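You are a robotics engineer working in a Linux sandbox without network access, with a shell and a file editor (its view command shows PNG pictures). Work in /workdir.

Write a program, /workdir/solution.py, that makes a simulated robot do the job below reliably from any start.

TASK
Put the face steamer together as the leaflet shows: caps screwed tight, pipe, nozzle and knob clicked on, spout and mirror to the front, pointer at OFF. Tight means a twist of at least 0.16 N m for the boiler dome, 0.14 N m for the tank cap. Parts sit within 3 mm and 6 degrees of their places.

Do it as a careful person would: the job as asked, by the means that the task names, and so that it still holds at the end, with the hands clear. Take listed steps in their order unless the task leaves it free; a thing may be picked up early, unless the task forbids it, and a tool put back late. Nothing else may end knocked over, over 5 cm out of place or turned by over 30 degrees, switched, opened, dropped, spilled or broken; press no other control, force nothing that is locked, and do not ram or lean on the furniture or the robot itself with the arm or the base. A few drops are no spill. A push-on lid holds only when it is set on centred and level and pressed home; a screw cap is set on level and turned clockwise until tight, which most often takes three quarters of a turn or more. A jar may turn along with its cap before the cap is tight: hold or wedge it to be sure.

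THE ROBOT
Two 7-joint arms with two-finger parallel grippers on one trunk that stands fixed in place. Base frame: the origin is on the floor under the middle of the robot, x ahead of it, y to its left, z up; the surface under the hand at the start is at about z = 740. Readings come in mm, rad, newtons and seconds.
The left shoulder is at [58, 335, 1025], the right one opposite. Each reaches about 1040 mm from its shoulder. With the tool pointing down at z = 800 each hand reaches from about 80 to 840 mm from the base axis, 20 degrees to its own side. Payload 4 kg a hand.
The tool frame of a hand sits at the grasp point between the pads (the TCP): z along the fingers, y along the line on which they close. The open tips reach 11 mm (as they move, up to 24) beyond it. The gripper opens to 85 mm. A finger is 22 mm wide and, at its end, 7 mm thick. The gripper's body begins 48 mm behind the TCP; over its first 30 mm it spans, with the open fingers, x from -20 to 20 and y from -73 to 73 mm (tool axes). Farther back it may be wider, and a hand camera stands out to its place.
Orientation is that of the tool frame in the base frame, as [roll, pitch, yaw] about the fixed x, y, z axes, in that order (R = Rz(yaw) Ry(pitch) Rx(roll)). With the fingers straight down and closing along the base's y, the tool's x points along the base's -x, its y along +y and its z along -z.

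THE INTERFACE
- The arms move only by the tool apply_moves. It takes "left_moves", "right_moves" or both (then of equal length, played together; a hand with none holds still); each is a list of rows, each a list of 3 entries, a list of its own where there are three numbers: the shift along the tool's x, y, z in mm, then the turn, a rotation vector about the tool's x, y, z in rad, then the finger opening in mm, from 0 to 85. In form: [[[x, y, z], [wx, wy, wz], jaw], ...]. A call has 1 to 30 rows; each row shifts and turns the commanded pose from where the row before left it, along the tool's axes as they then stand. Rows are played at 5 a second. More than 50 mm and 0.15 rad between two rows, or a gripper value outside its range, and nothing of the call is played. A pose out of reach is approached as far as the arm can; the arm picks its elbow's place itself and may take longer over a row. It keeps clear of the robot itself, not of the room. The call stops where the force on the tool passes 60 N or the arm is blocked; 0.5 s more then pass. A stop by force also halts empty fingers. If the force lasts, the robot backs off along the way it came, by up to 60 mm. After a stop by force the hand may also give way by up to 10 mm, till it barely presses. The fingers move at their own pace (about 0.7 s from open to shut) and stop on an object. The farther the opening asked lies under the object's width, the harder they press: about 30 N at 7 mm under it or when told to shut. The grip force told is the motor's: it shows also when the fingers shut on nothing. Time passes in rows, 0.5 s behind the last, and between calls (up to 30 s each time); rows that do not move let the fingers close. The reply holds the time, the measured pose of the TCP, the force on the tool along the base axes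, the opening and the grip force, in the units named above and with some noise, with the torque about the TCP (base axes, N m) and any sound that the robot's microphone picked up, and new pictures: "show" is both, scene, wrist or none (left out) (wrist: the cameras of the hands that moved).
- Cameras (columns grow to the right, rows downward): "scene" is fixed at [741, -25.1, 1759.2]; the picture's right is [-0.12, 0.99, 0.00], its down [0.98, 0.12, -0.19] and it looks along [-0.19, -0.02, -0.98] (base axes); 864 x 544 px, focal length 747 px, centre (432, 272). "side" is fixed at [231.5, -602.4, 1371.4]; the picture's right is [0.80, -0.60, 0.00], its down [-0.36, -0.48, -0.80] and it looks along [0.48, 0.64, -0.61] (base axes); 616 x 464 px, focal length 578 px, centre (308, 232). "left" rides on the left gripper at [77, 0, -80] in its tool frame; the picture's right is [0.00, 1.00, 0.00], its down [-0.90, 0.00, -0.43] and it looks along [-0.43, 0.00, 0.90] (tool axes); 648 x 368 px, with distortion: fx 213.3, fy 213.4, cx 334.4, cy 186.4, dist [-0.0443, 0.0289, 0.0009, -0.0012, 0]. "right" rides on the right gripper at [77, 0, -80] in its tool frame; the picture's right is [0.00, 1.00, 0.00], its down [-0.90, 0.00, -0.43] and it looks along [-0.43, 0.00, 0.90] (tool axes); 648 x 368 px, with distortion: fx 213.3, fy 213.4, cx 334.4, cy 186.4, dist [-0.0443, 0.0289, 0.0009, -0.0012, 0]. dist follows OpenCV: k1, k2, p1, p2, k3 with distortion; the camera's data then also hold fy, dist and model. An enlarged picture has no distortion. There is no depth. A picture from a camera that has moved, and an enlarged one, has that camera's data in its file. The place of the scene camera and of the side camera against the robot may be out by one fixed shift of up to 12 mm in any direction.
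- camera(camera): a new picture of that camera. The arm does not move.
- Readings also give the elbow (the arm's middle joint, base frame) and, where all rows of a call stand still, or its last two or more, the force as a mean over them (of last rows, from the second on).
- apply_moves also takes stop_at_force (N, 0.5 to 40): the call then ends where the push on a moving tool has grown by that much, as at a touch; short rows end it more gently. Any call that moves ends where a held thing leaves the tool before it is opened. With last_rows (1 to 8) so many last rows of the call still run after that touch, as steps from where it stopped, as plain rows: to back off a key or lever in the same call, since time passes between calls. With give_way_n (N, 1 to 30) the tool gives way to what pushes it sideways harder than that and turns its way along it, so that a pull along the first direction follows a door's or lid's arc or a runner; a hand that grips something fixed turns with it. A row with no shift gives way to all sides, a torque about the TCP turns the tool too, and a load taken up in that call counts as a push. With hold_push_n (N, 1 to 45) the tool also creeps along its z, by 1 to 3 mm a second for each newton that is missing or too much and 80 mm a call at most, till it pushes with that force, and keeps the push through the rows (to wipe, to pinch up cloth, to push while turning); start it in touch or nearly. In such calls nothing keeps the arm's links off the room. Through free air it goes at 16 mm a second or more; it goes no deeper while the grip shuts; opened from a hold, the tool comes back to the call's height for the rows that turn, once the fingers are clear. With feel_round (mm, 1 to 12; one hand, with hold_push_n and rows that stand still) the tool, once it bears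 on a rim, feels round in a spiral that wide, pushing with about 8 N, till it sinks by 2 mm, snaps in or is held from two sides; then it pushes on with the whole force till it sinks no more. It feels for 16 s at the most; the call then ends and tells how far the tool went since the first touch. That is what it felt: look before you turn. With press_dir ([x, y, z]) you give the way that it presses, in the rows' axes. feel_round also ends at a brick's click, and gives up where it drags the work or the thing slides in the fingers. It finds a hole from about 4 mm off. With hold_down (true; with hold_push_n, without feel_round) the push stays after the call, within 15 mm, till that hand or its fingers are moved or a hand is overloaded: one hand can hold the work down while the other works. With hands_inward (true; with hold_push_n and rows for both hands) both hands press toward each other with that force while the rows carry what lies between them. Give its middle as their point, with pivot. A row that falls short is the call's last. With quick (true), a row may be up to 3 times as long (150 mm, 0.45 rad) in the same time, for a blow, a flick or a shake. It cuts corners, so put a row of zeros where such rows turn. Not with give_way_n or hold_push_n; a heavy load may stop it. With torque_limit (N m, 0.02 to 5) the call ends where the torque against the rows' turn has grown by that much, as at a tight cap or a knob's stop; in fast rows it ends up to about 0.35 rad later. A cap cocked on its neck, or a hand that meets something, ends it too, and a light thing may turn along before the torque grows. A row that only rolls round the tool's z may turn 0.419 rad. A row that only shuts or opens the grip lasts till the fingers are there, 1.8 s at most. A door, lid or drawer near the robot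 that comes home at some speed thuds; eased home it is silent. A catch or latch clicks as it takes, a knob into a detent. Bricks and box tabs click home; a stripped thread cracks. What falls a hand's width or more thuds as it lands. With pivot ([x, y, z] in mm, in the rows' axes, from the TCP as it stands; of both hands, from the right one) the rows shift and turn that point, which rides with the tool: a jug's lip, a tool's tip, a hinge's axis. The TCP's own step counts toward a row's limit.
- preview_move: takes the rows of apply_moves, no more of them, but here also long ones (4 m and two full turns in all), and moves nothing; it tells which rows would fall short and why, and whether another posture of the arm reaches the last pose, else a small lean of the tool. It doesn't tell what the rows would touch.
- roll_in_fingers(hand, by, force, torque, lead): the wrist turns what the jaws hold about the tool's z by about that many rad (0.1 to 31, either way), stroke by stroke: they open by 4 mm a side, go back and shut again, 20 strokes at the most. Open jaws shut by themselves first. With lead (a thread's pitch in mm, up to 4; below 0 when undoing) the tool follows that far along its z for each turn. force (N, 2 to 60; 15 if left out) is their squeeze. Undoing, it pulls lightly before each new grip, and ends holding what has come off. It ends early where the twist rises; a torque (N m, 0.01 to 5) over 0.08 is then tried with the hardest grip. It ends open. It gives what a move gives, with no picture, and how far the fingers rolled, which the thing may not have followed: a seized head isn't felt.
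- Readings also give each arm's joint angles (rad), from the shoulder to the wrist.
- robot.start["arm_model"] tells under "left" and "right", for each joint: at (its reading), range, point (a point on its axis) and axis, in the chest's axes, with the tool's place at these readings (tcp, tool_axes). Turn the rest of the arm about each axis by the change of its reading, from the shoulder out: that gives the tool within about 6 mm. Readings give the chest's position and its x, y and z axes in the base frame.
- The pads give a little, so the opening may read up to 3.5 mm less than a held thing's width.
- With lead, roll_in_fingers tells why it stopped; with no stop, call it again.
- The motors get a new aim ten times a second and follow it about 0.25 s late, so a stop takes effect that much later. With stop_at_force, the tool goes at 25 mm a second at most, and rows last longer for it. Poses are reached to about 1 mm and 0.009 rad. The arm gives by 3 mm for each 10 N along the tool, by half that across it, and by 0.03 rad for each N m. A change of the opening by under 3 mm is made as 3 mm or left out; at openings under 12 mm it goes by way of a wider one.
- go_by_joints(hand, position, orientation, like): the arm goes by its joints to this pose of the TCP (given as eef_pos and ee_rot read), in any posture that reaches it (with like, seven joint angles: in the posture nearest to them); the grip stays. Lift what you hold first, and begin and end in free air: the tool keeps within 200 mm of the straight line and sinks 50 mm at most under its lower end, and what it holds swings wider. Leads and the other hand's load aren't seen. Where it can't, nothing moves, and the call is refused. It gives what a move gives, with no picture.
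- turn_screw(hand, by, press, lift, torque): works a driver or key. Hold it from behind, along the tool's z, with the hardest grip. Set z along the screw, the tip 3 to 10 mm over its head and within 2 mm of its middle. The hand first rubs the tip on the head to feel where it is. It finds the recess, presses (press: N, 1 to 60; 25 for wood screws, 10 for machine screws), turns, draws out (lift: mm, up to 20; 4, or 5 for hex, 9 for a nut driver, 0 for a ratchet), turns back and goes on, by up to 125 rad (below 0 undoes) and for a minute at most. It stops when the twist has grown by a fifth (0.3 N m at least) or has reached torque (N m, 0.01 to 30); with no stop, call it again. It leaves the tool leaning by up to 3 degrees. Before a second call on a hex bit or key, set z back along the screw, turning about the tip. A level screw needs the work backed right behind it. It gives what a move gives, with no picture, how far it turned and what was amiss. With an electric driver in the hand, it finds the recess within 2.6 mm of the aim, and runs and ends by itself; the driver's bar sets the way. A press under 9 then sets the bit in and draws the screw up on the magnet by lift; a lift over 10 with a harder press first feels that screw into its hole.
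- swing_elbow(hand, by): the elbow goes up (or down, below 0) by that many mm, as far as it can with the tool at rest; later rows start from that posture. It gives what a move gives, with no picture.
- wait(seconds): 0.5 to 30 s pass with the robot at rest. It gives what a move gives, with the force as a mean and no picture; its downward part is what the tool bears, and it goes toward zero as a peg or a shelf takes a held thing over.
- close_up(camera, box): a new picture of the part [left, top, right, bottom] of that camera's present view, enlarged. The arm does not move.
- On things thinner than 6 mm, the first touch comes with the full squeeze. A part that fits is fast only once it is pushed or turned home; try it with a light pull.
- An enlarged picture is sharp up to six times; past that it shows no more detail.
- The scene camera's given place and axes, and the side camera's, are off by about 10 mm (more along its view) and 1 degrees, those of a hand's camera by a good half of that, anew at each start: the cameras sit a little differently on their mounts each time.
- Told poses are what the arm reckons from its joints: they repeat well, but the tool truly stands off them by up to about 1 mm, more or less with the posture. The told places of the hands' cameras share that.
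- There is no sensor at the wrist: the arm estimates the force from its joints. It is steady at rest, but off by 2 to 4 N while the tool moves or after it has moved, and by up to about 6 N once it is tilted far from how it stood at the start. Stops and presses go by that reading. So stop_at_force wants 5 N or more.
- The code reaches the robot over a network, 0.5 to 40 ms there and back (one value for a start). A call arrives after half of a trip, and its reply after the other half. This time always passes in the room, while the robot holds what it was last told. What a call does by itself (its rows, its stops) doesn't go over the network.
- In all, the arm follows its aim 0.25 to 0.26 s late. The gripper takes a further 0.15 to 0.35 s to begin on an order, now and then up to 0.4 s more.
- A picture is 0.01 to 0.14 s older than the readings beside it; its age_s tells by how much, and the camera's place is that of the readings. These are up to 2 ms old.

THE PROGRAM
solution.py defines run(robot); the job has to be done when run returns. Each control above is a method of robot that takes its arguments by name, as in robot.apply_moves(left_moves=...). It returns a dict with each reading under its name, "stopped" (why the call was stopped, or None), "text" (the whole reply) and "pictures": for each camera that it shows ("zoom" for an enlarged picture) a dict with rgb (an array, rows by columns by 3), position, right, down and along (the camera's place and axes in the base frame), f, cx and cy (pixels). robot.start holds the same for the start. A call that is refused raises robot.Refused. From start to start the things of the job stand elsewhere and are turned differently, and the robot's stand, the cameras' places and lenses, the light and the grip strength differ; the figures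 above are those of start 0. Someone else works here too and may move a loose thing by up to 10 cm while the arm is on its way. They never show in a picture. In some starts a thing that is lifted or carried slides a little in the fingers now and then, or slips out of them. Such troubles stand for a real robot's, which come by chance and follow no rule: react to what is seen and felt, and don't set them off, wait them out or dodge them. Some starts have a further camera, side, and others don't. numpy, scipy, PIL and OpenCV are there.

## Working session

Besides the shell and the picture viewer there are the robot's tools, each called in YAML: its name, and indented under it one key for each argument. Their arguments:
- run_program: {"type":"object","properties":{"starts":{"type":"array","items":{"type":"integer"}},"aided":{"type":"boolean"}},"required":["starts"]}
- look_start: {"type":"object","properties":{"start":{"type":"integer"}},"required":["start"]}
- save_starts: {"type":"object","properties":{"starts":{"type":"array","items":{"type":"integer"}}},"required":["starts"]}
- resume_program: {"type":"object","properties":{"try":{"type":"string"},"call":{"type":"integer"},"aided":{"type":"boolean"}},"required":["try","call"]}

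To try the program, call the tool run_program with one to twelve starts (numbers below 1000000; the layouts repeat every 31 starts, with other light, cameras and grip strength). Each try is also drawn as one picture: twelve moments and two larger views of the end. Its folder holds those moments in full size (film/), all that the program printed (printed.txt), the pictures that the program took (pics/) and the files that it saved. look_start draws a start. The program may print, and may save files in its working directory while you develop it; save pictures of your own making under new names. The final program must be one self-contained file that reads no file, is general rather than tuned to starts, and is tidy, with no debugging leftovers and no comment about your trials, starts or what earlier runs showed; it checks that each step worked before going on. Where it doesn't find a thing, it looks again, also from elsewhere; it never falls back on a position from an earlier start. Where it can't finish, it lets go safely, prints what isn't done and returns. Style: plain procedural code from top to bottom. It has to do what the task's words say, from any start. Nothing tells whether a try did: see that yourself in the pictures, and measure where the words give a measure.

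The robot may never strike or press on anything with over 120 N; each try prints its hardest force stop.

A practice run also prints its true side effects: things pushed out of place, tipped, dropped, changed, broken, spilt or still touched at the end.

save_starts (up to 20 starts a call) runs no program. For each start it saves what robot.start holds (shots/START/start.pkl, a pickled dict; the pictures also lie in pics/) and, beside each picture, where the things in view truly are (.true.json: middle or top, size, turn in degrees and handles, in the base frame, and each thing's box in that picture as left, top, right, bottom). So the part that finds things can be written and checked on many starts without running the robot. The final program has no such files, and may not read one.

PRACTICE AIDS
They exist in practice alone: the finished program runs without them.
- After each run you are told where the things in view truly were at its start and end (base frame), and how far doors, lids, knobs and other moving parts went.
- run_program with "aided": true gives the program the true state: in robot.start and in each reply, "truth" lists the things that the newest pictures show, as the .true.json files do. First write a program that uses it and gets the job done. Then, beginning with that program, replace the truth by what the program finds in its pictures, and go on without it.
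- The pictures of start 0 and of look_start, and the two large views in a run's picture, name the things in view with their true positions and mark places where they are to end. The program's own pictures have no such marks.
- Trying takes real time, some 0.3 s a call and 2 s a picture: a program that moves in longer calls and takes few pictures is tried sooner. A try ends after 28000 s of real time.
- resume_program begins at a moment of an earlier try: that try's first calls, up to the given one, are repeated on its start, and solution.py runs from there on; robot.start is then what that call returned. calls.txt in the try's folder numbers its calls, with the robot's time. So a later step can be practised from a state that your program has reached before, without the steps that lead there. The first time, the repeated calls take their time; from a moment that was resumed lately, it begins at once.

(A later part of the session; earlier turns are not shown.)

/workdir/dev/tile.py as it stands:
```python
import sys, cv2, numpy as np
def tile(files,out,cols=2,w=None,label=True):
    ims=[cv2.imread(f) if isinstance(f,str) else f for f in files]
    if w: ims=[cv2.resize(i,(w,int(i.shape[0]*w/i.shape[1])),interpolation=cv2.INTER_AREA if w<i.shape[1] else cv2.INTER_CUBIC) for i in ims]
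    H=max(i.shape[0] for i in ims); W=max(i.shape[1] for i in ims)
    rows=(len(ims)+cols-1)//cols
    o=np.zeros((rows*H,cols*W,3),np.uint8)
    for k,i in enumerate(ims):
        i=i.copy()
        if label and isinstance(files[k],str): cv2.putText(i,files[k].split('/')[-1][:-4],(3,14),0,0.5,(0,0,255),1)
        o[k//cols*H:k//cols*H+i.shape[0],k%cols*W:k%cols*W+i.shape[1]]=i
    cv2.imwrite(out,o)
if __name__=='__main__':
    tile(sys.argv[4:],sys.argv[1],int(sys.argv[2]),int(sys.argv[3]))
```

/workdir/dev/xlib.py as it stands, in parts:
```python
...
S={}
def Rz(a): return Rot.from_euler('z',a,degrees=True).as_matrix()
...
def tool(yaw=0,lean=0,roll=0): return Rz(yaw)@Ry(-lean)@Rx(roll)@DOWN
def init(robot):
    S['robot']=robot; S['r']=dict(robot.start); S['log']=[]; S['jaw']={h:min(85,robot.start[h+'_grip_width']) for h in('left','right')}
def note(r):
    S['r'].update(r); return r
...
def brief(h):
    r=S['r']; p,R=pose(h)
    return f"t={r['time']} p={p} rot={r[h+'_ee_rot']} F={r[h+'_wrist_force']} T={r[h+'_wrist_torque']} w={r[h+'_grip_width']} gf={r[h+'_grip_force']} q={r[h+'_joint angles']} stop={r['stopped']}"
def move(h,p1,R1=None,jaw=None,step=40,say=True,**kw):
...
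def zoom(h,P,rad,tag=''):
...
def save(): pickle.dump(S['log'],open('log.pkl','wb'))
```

View /workdir/dev/t1.png

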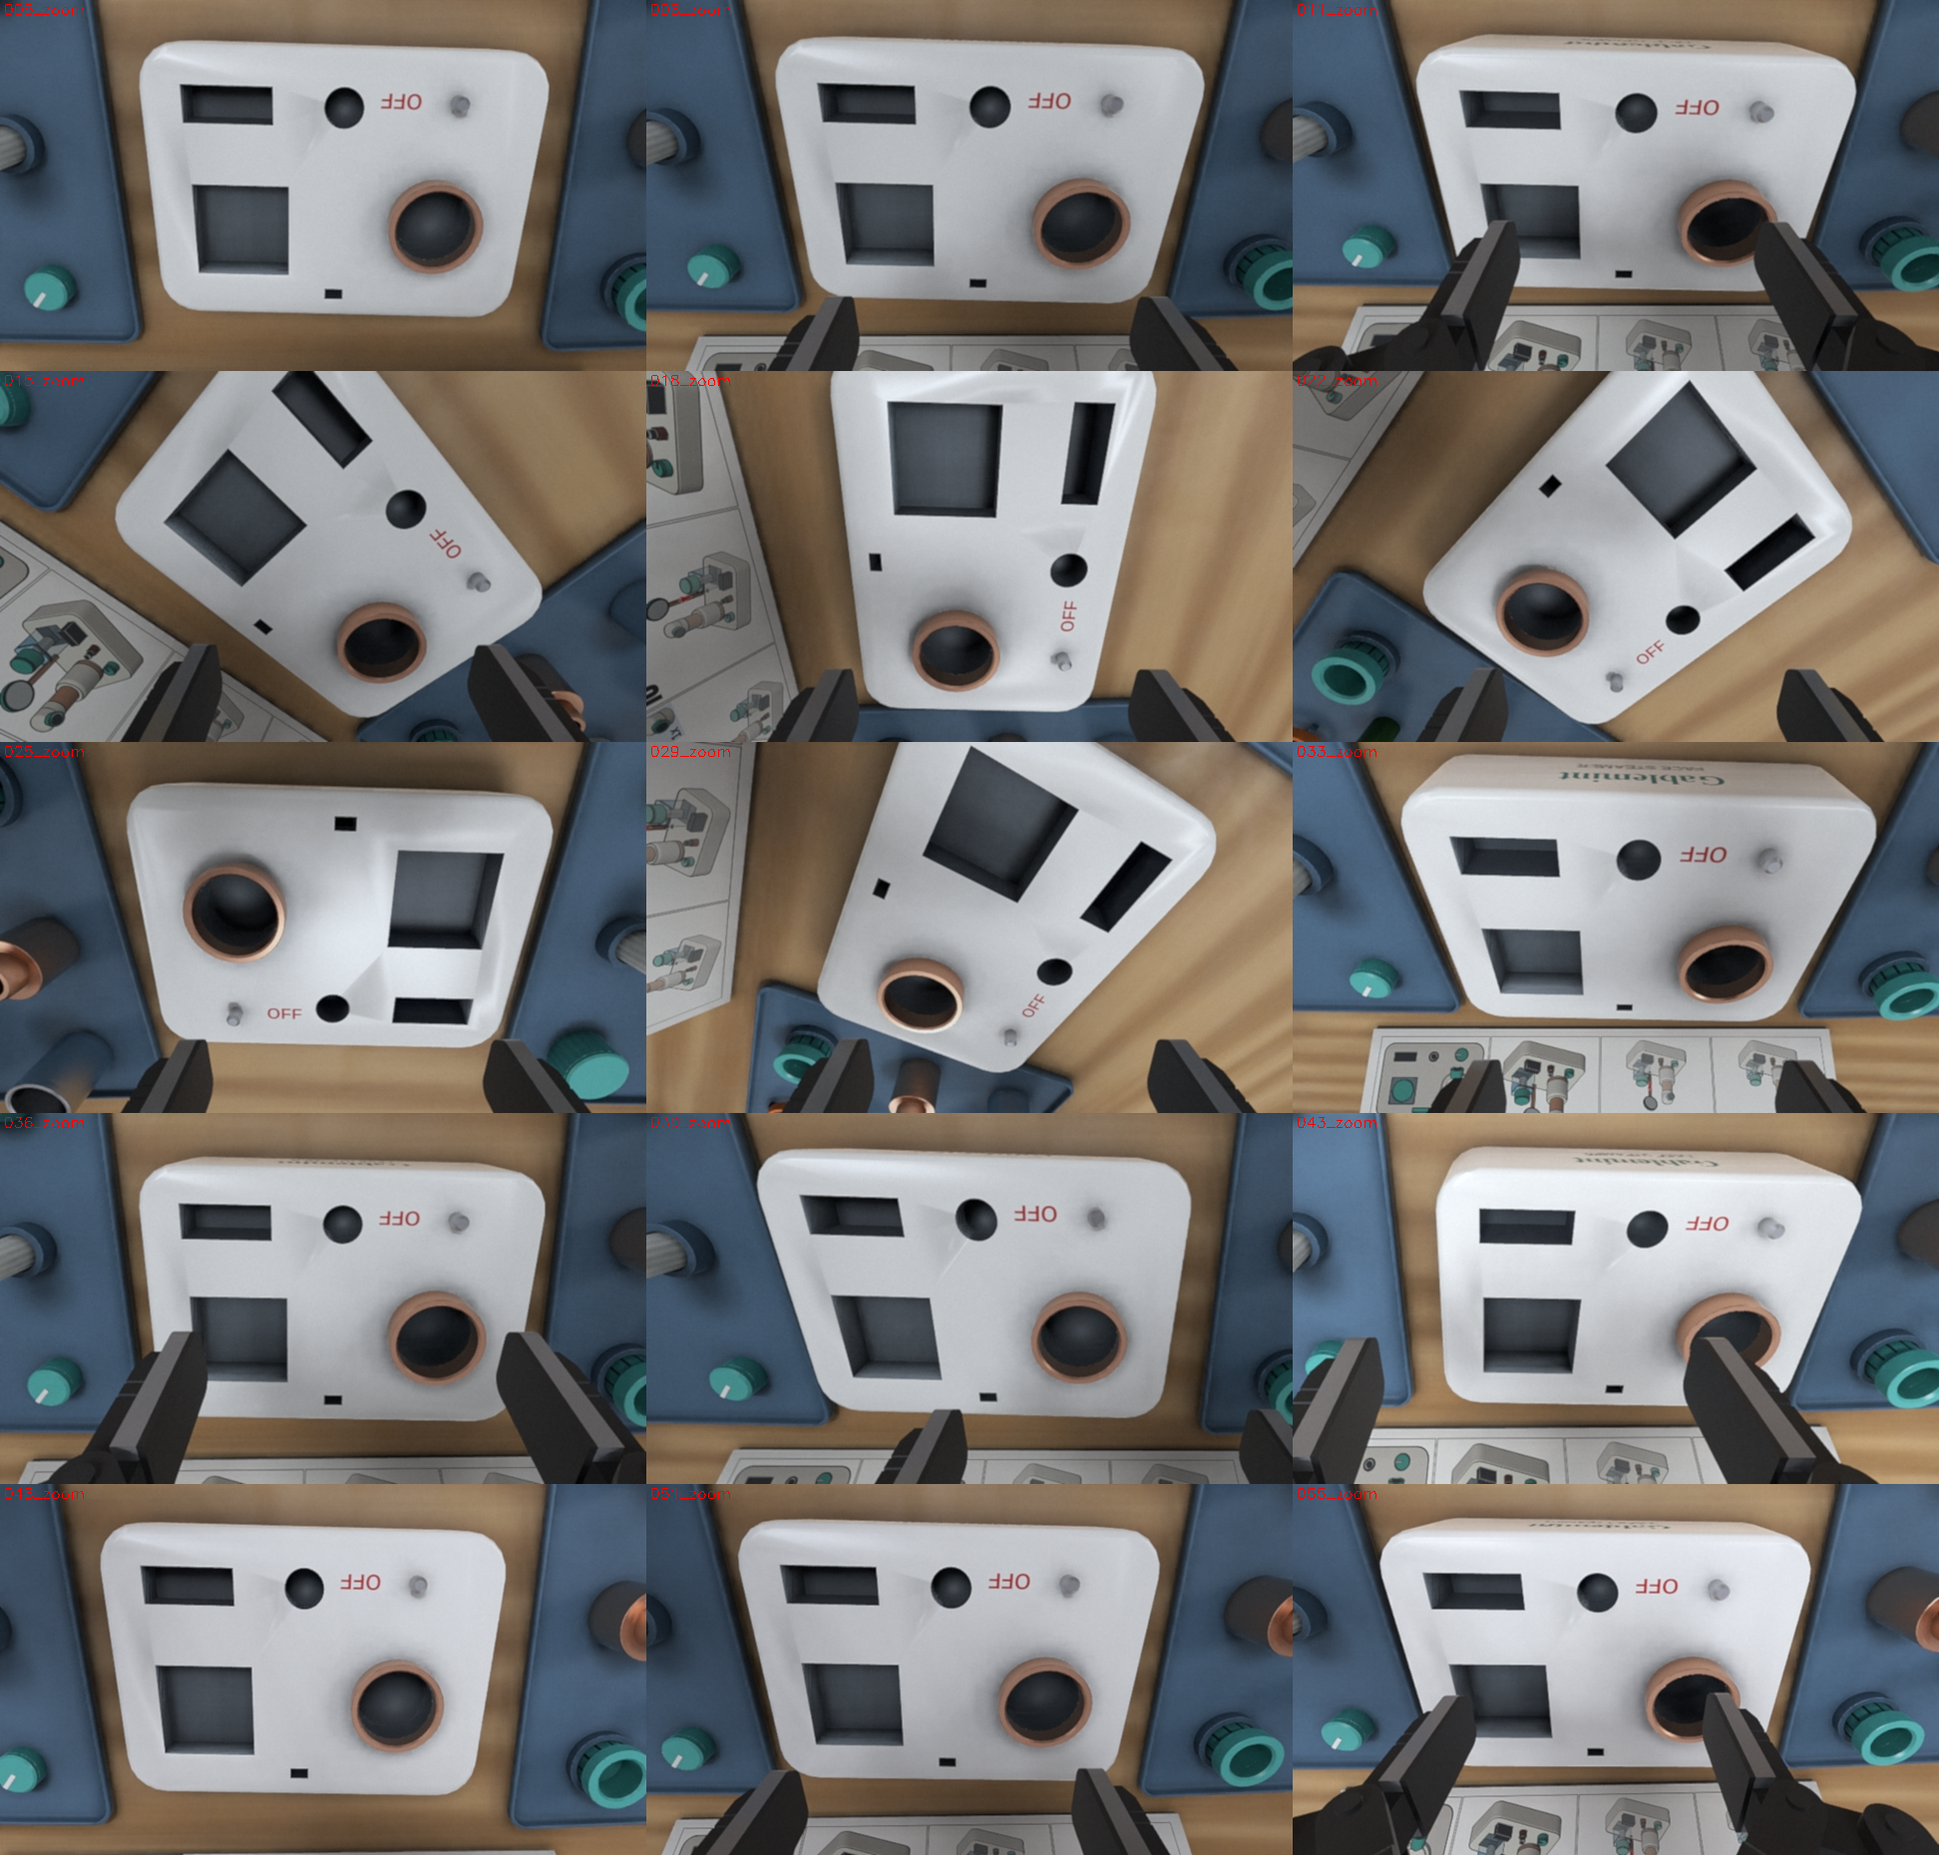

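```bash
cd /workdir; cat > dev/ba.py <<'E'
import pickle, numpy as np, cv2, sys
from scipy.optimize import least_squares
from scipy.spatial.transform import Rotation as Rot
np.set_printoptions(precision=2,suppress=True,linewidth=160)
L=pickle.load(open('runs/005_start0/log.pkl','rb'))
names=['tx','ty','tw','th','bx','by','bw','bh','mx','my','mw','mh','vx','vy','vr','cx','cy','cro','cri','cz','z']
g0=np.array([55,22,54,54,60,-46,48,20,2,60,10,7,0,-46,11,-52,15,26,22,14,790.])
def rect(x,y,w,h,n):
    t=np.linspace(-.4,.4,n); P=[];N=[]
    for s in(-1,1):
        P+= [[x+a*w,y+s*h/2,0] for a in t]; N+=[[0,s,0]]*n
        P+= [[x+s*w/2,y+a*h,0] for a in t]; N+=[[s,0,0]]*n
    return np.array(P,float),np.array(N,float)
def circ(x,y,r,z,n):
    a=np.arange(n)*2*np.pi/n; N=np.c_[np.cos(a),np.sin(a),0*a]; return N*r+[x,y,z],N
def model(g):
    parts=[rect(*g[0:4],12),rect(*g[4:8],8),rect(*g[8:12],3),circ(*g[12:15],0,24),circ(g[15],g[16],g[17],g[19],40),circ(g[15],g[16],g[18],g[19],40)]
    P=np.vstack([p for p,n in parts]);N=np.vstack([n for p,n in parts]); k=np.concatenate([[i]*len(p) for i,(p,n) in enumerate(parts)])
    R=Rot.from_euler('z',-91,degrees=True).as_matrix()
    return P@R.T+[642,15,g[20]],N@R.T,k
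def cam(l,he,dv):
    c=l['pic']; p,R=l['pose']; Rc=np.c_[c['right'],c['down'],c['along']]; u,_,vt=np.linalg.svd(Rc); Rc=u@vt
    Rc=Rot.from_rotvec(dv[3:]*1e-3).as_matrix()@Rot.from_rotvec(R@he[3:]*1e-3).as_matrix()@Rc
    return c['position']+R@he[:3]+dv[:3],Rc
def proj(l,C,P):
    d=(P-C[0])@C[1]; c=l['pic']; return d[:,:2]/d[:,2:]*c['f']+[c['cx'],c['cy']]+OFF
OFF=np.array([0,0.])
def unpack(x): return x[:21],{'left':x[21:27],'right':x[27:33]},x[33:].reshape(-1,6)
x=np.r_[g0,np.zeros(12+6*len(L))]
for rng in (22,12,6,3,2.5):
    g,he,dv=unpack(x); P,N,k=model(g); obs=[]
    for i,l in enumerate(L):
        C=cam(l,he[l['hand']],dv[i]); uv=proj(l,C,P); T=np.cross([0,0,1],N); t=proj(l,C,P+.1*T)-uv; t/=np.linalg.norm(t,axis=1)[:,None]
        n=np.c_[t[:,1],-t[:,0]]; n*=np.sign(((proj(l,C,P+.1*N)-uv)*n).sum(1))[:,None]
        s=np.arange(-rng-1,rng+1.01,.25); q=(uv[:,None]+s[None,:,None]*n[:,None]).astype(np.float32)
        im=cv2.GaussianBlur(l['pic']['rgb'].astype(np.float32),(0,0),.7)
        pr=cv2.remap(im,q[...,0],q[...,1],cv2.INTER_CUBIC)
        gr=(pr[:,4:]-pr[:,:-4]); gr=np.where((k==4)[:,None],gr[...,2],np.where((k==5)[:,None],gr[...,0],gr.mean(2)))
        j=gr.argmax(1); m=gr.max(1); ok=(m>12)&(j>0)&(j<gr.shape[1]-1)&(uv>5).all(1)&(uv<[643,363]).all(1)
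        if rng>7: ok&=(k<2)|(k==3)
        ok&=~((k==4)&(((C[0]-P)*N).sum(1)>0))
        jj=np.clip(j,1,gr.shape[1]-2); a,b,c=[gr[np.arange(len(j)),jj+d] for d in(-1,0,1)]
        d=s[2:-2][jj]+.25*.5*(a-c)/np.minimum(a-2*b+c,-1e-6)
        obs.append((ok,uv+d[:,None]*n,n))
    def res(x):
        g,he,dv=unpack(x); P,N,k=model(g); o=[]
        for i,l in enumerate(L):
            ok,q,n=obs[i]; o.append(((proj(l,cam(l,he[l['hand']],dv[i]),P[ok])-q[ok])*n[ok]).sum(1))
        return np.concatenate(o+[(dv/[.5,.5,.5,2,2,2]).ravel()*.5,(g-g0)*.01,x[21:33]*.01])
    r=least_squares(res,x,loss='soft_l1',f_scale=.3,max_nfev=12); x=r.x
    print(rng,np.median(abs(r.fun)))
g,he,dv=unpack(x); print(dict(zip(names,g.round(2).tolist()))); print(he); print(dv)
for l in L[:3]+L[12:15]:
    p,R=l['pose']; c=l['pic']; print(R.T@(c['position']-p),R.T@c['along']*1000,R.T@c['right']*1000,c['f'],c['cx'],c['cy'],l['box'])
pickle.dump(he,open('dev/he0.pkl','wb'))
E
time python3 dev/ba.py
```

```text
22 0.2137147438791626
12 0.14458864486222092
6 0.13133152314172744
3 0.12893882263358963
2.5 0.12663019092653763
{'tx': 54.45, 'ty': 21.14, 'tw': 52.42, 'th': 52.43, 'bx': 59.43, 'by': -46.73, 'bw': 46.35, 'bh': 18.4, 'mx': 1.53, 'my': 59.06, 'mw': 10.22, 'mh': 6.14, 'vx': -0.46, 'vy': -46.71, 'vr': 10.04, 'cx': -52.3, 'cy': 14.11, 'cro': 25.86, 'cri': 21.54, 'cz': 10.87, 'z': 792.15}
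{'left': array([ 2.43, -8.57,  2.13, -0.38,  1.6 , -8.18]), 'right': array([  1.35,   7.4 ,  -2.64, -13.89,   2.46,  -5.57])}
[[ 0.06  0.03  0.13  0.91  0.46 -0.18]
 [ 0.08  0.09  0.03  0.17  0.03  0.37]
 [ 0.04  0.13 -0.3  -2.14 -0.74  0.93]
 [-0.16  0.04  0.08 -0.03 -0.61  0.28]
 [-0.03 -0.17  0.04  0.59 -0.45 -0.04]
 [ 0.22 -0.29 -0.01  0.39 -1.1   0.3 ]
 [ 0.04  0.36  0.16 -0.45 -1.69 -0.11]
 [ 0.14  0.9  -0.05 -3.42  1.5  -0.7 ]
 [ 0.12  0.08 -0.52  0.62 -0.9  -0.15]
 [ 0.08 -0.01  0.23  0.05 -0.15  0.33]
 [-0.14 -0.07  0.04  0.75  0.16 -1.25]
 [ 0.41  0.05 -0.05 -1.44 -0.13  0.4 ]
 [ 0.02 -0.29  0.09  0.62  0.49 -0.42]
 [-0.14  0.12  0.09  0.99  0.21  0.11]
 [-0.33  0.   -0.11 -0.02 -0.75  0.51]
 [ 0.18 -0.15  0.17  0.17  1.   -0.66]
 [ 0.49 -0.35 -0.17  0.09  2.73 -1.37]
 [ 0.02  0.16 -0.03 -1.76  0.74 -0.13]
 [-0.46 -0.61  0.24  1.87 -1.48  0.82]
 [-0.4   0.22  0.13 -1.81 -0.84  1.09]
 [-0.05  0.09 -0.41  0.83 -0.86  0.34]
 [ 0.12 -0.36 -0.04 -0.27  0.23  0.13]
 [-0.06  0.19  0.03 -0.11 -0.13 -0.02]
 [-0.55 -0.1  -0.18 -0.78  0.08 -0.06]]
[ 77.3   -0.85 -79.8 ] [-430.4    -0.52  902.6 ] [  -0.39 1000.      0.49] 532.5 325.3 289.2 [206, 74, 461, 218]
[ 77.46  -0.55 -79.75] [-431.91   -0.32  901.94] [  -0.39 1000.      0.19] 371.2 323.6 208.3 [151, 70, 517, 278]
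[ 77.46  -0.35 -79.95] [-431.81   -0.32  901.94] [  -0.29 1000.      0.19] 321.3 323.3 144.9 [122, 93, 546, 334]
[ 77.5    0.29 -79.4 ] [-431.5    -0.22  902.1 ] [  -0.29 1000.     -0.01] 532.5 322.7 289.2 [207, 74, 462, 218]
[ 77.4    0.09 -79.4 ] [-431.5    -0.42  902.1 ] [  -0.49 1000.      0.29] 373.3 323.6 209.3 [152, 70, 516, 277]
[ 77.01   0.47 -79.8 ] [-430.93   -1.42  902.4 ] [  -0.51 1000.03    1.21] 320.6 322.6 145.1 [122, 93, 547, 334]
real	0m10.310s
user	0m15.840s
sys	0m0.160s
```

```bash
cd /workdir; cat >> dev/xlib.py <<'E'
def tip(w): return 11+np.sqrt(57.15**2-(w/2-4.9)**2)-43.0
def truth(robot_start): return {t['name'].split()[-1]:t for t in robot_start['truth']}
def jaw(h,w,n=1):
    S['jaw'][h]=w
    return note(S['robot'].apply_moves(**{h+'_moves':[[[0,0,0],[0,0,0],w]]*n}))
E
cat dev/xlib.py > solution.py; cat >> solution.py <<'E'
PARTS={'left':[('cup',42,18,0),('ring',51,7.5,0),('basket',42,9.5,0),('chunk',24,12,0),('dome',60,45,0),('pipe',40,38,0),('head',42,40,-30)],
'right':[('tank',52,40,0),('cartridge',31,9.5,0),('pack',46,20,0),('vial',20,21,0),('mirror',10,35,-90),('cap',45,20,0),('knob',28,14,0)]}
def run(robot):
    init(robot); T=truth(robot.start)
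    for h,o,sg in (('left','right',1),('right','left',-1)):
        move(h,[500,sg*250,1000],tool(0))
        Ro=np.c_[[0,0,-1.],[-sg*1.,0,0],[0,sg*1.,0]]; 
        if np.linalg.det(Ro)<0: Ro[:,1]*=-1
        r=note(robot.go_by_joints(hand=o,position=[430,-sg*70,1000],orientation=Rot.from_matrix(Ro).as_euler('xyz').tolist())); print(brief(o))
        for name,w,depth,dy in PARTS[h]:
            t=T[name]; c=np.array(t['centre']); top=t['foot_top_z'][1]; foot=t['foot_top_z'][0]
            yaw=t['yaw']+90+dy if name in('tank','pack','mirror') else dy
            if name=='head': c=c+Rz(t['yaw'])@[0,10,0]
            print('==',name)
            R=tool(yaw); z=top-depth+tip(w)
            move(h,[c[0],c[1],960],R,jaw=min(85,w+24),say=False)
            move(h,[c[0],c[1],top+45],R,say=False); zoom(h,c,(top-foot)/2+22,name+' hover')
            move(h,[c[0],c[1],z],R,step=15)
            jaw(h,w-7 if name not in('ring','chunk') else w-2); print(brief(h)); 
            move(h,[c[0],c[1],z+40],R,step=15,say=False)
            zoom(h,[c[0],c[1],c[2]+40],(top-foot)/2+18,name+' held')
            move(h,[c[0],c[1],z+190],R,say=False)
            for zz in (925,1010):
                P=np.array([430,sg*50,zz])
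                move(h,P+[0,0,z-c[2]],tool(yaw),say=False)
                zoom(o,P,(top-foot)/2+15,name+' other')
            print(brief(h))
            move(h,[c[0],c[1],z+190],R,say=False); move(h,[c[0],c[1],z+25],R,say=False)
            move(h,[c[0],c[1],z+.5],R,step=8)
            jaw(h,min(85,w+24)); move(h,[c[0],c[1],960],R,say=False)
        move(h,[450,sg*330,1000],tool(0))
        note(robot.go_by_joints(hand=o,position=[480,-sg*250,1000],orientation=[np.pi,0,np.pi],like=robot.start[o+'_joint angles']))
    for l in S['log']: l['r']={}
    save()
E
```

```text
(no output)
```

run_program:
  starts: [0]
  aided: true

```text
start 0: the program ran to its end; ended at 347 s after 246 calls; force stops 0; side effects: none; picture: runs/006_start0/film.png
truly, at the start (base frame, mm): steamer housing middle [642.0, 15.0, 772.0], turned -91.0 degrees; boiler cup middle [521.0, 212.0, 772.0], turned -88.0 degrees; sealing ring middle [711.0, 345.0, 755.0], turned -88.0 degrees; herb basket middle [716.0, 220.0, 759.0], turned -88.0 degrees; cucumber chunk middle [668.0, 278.0, 764.0], turned -88.0 degrees; water tank middle [520.0, -301.0, 790.0], turned -91.0 degrees; filter cartridge middle [622.0, -182.0, 779.0], turned -91.0 degrees; battery pack middle [620.0, -302.0, 772.0], turned -91.0 degrees; scent vial middle [571.0, -242.0, 768.0], turned -91.0 degrees; stem mirror middle [717.0, -309.0, 821.0], turned -91.0 degrees; boiler dome middle [521.0, 337.0, 783.0], turned -88.0 degrees; steam pipe middle [616.0, 211.0, 771.0], turned -88.0 degrees; nozzle head middle [617.0, 347.0, 769.0], turned -123.0 degrees; tank cap middle [522.0, -181.0, 758.0], turned -91.0 degrees; timer knob middle [717.0, -179.0, 753.0], turned -41.0 degrees; blue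 boiler tray middle [618.0, 276.0, 746.0], turned -88.0 degrees
truly, at the end (base frame, mm): steamer housing middle [642.0, 15.0, 772.0], turned -91.0 degrees; boiler cup middle [519.0, 212.0, 772.0], turned -88.0 degrees; sealing ring middle [710.0, 344.0, 755.0], turned -87.0 degrees; herb basket middle [715.0, 220.0, 759.0], turned -87.0 degrees; cucumber chunk middle [669.0, 278.0, 764.0], turned -81.0 degrees; water tank middle [519.0, -301.0, 790.0], turned -91.0 degrees; filter cartridge middle [621.0, -182.0, 779.0], turned -90.0 degrees; battery pack middle [619.0, -303.0, 772.0], turned -91.0 degrees; scent vial middle [571.0, -242.0, 768.0], turned -91.0 degrees; stem mirror middle [715.0, -306.0, 821.0], turned -91.0 degrees; boiler dome middle [520.0, 337.0, 783.0], turned -85.0 degrees; steam pipe middle [615.0, 210.0, 771.0], turned -87.0 degrees; nozzle head middle [618.0, 346.0, 769.0], turned -123.0 degrees; tank cap middle [522.0, -180.0, 758.0], turned -91.0 degrees; timer knob middle [717.0, -179.0, 753.0], turned -44.0 degrees; blue boiler tray middle [618.0, 276.0, 746.0], turned -88.0 degrees
784, 0.168, 1.381, 1.443] stop=None
t=271.6 p=[ 716.6 -308.2  889.5] rot=[-3.138, -0.007, 1.548] F=[-1.3, -0.2, -0.6] T=[0.1, -0.16, 0.04] w=10.0 gf=24.7 q=[-0.04, 0.993, -0.204, 0.778, 0.168, 1.388, 1.443] stop=None
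t=280.2 p=[ 429.6  -49.  1077.6] rot=[3.14, 0.002, 1.557] F=[-0.5, -0.2, -1.3] T=[0.05, -0.16, 0.07] w=10.0 gf=25.2 q=[0.45, 0.389, -0.309, 1.29, 0.117, 1.48, 0.808] stop=None
right err [-0.7  0.3  0.7] [ 0.007  0.005 -0.003] t=288.6 p=[ 716.3 -308.7  889.3] rot=[-3.136, -0.007, 1.55] F=[-1.4, 0.9, -0.2] T=[0.44, -0.16, 0.07] w=10.0 gf=25.4 q=[-0.133, 1.031, -0.508, 0.768, 0.428, 1.422, 1.335] stop=None
== cap
right err [-0.1  0.2 -0.2] [0.004 0.004 0.001] t=297.5 p=[ 521.9 -180.8  774.2] rot=[3.138, -0.004, -3.141] F=[-1.2, -1.5, 0.2] T=[0.17, -0.39, 0.01] w=68.8 gf=0.1 q=[-0.15, 0.927, -0.775, 1.689, 0.808, 0.876, 2.169] stop=None
t=299.3 p=[ 521.9 -181.7  774.2] rot=[-3.137, -0.002, 3.14] F=[-1.4, -0.5, -0.5] T=[0.07, -0.36, 0.05] w=44.8 gf=23.3 q=[-0.145, 0.925, -0.77, 1.688, 0.812, 0.881, 2.166] stop=None
t=305.4 p=[ 430.3  -49.6 1027.4] rot=[-3.136, -0.002, -3.141] F=[-1.5, -1.3, -1.0] T=[0.12, -0.33, 0.01] w=44.8 gf=23.5 q=[0.073, 0.571, -0.986, 1.401, 0.475, 1.422, 2.086] stop=None
right err [-0.1  1.5  0.3] [ 0.004  0.002 -0.   ] t=311.2 p=[ 521.9 -179.5  775.2] rot=[3.138, -0.002, -3.142] F=[-1.1, 0.0, 0.1] T=[0.02, -0.27, 0.06] w=44.8 gf=22.9 q=[-0.145, 0.923, -0.768, 1.688, 0.799, 0.874, 2.175] stop=None
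== knob
right err [-0.8 -0.4 -1.1] [ 0.006  0.002 -0.002] t=319.6 p=[ 716.2 -179.4  771.3] rot=[3.136, -0.002, 3.14] F=[-0.7, 1.1, -0.6] T=[-0.16, -0.16, 0.06] w=52.0 gf=0.1 q=[-0.01, 1.253, -0.778, 0.799, 0.759, 1.299, 2.604] stop=None
t=321.4 p=[ 716.1 -179.4  771.2] rot=[3.136, -0.002, 3.14] F=[-0.6, 0.8, -0.8] T=[-0.12, -0.13, 0.06] w=27.6 gf=23.5 q=[-0.01, 1.253, -0.778, 0.799, 0.759, 1.299, 2.602] stop=None
t=327.4 p=[ 430.1  -50.1 1029.6] rot=[3.14, 0.0, 3.141] F=[-0.9, 0.6, -0.9] T=[-0.07, -0.21, -0.02] w=27.6 gf=23.3 q=[0.066, 0.565, -0.991, 1.401, 0.469, 1.422, 2.089] stop=None
right err [ 0.   0.3 -0.6] [0.002 0.004 0.001] t=332.8 p=[ 717.  -178.7  772.3] rot=[3.14, -0.004, -3.141] F=[-1.1, 0.2, 0.6] T=[-0.06, -0.17, 0.09] w=27.6 gf=22.7 q=[-0.007, 1.258, -0.789, 0.789, 0.77, 1.311, 2.604] stop=None
right err [-1.   1.  -0.7] [ 0.003 -0.007 -0.002] t=338.0 p=[ 449.  -329.   999.3] rot=[3.139, 0.007, 3.14] F=[0.6, 0.1, -0.2] T=[0.03, 0.0, 0.01] w=52.8 gf=0.1 q=[-0.798, 0.464, -1.154, 1.717, 0.447, 1.248, 2.681] stop=None
```

```bash
cd /workdir; grep -A2 '==' runs/006_start0/printed.txt | grep -E '==|^t=' | sed -E 's/t=.* (F=.*) T=.* (w=.*) q=.*/\1 \2/' | paste - -; python3 - <<'E'
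import sys,pickle; sys.path.insert(0,'dev')
from tile import tile
L=pickle.load(open('runs/006_start0/log.pkl','rb'))
ims=[l['pic']['rgb'][:,100:548,::-1].copy() for l in L]
tile(ims[:20],'dev/t1.png',4); tile(ims[20:40],'dev/t2.png',4); tile(ims[40:],'dev/t3.png',4)
E
```

```text
== cup	F=[0.4, -0.5, 2.1] w=42.0 gf=26.2
== ring	F=[0.3, 0.2, 2.2] w=49.6 gf=0.5
== basket	F=[0.1, -0.4, 1.6] w=42.0 gf=23.6
== chunk	F=[0.9, 0.3, 0.8] w=24.0 gf=4.8
== dome	F=[-0.2, -0.7, 1.3] w=60.0 gf=23.4
== pipe	F=[-0.4, -0.5, -0.4] w=40.0 gf=23.2
== head	F=[-0.1, 1.3, 0.6] w=42.0 gf=23.6
== tank	F=[-1.0, -0.3, 0.3] w=52.0 gf=26.6
== cartridge	F=[-1.5, -0.4, 0.8] w=30.8 gf=23.3
== pack	F=[-1.4, -0.7, 2.0] w=46.0 gf=26.3
== vial	F=[-1.3, 0.1, 0.0] w=20.0 gf=23.5
== mirror	F=[-1.3, -0.2, -0.6] w=10.0 gf=24.7
== cap	F=[-1.4, -0.5, -0.5] w=44.8 gf=23.3
== knob	F=[-0.6, 0.8, -0.8] w=27.6 gf=23.5
```

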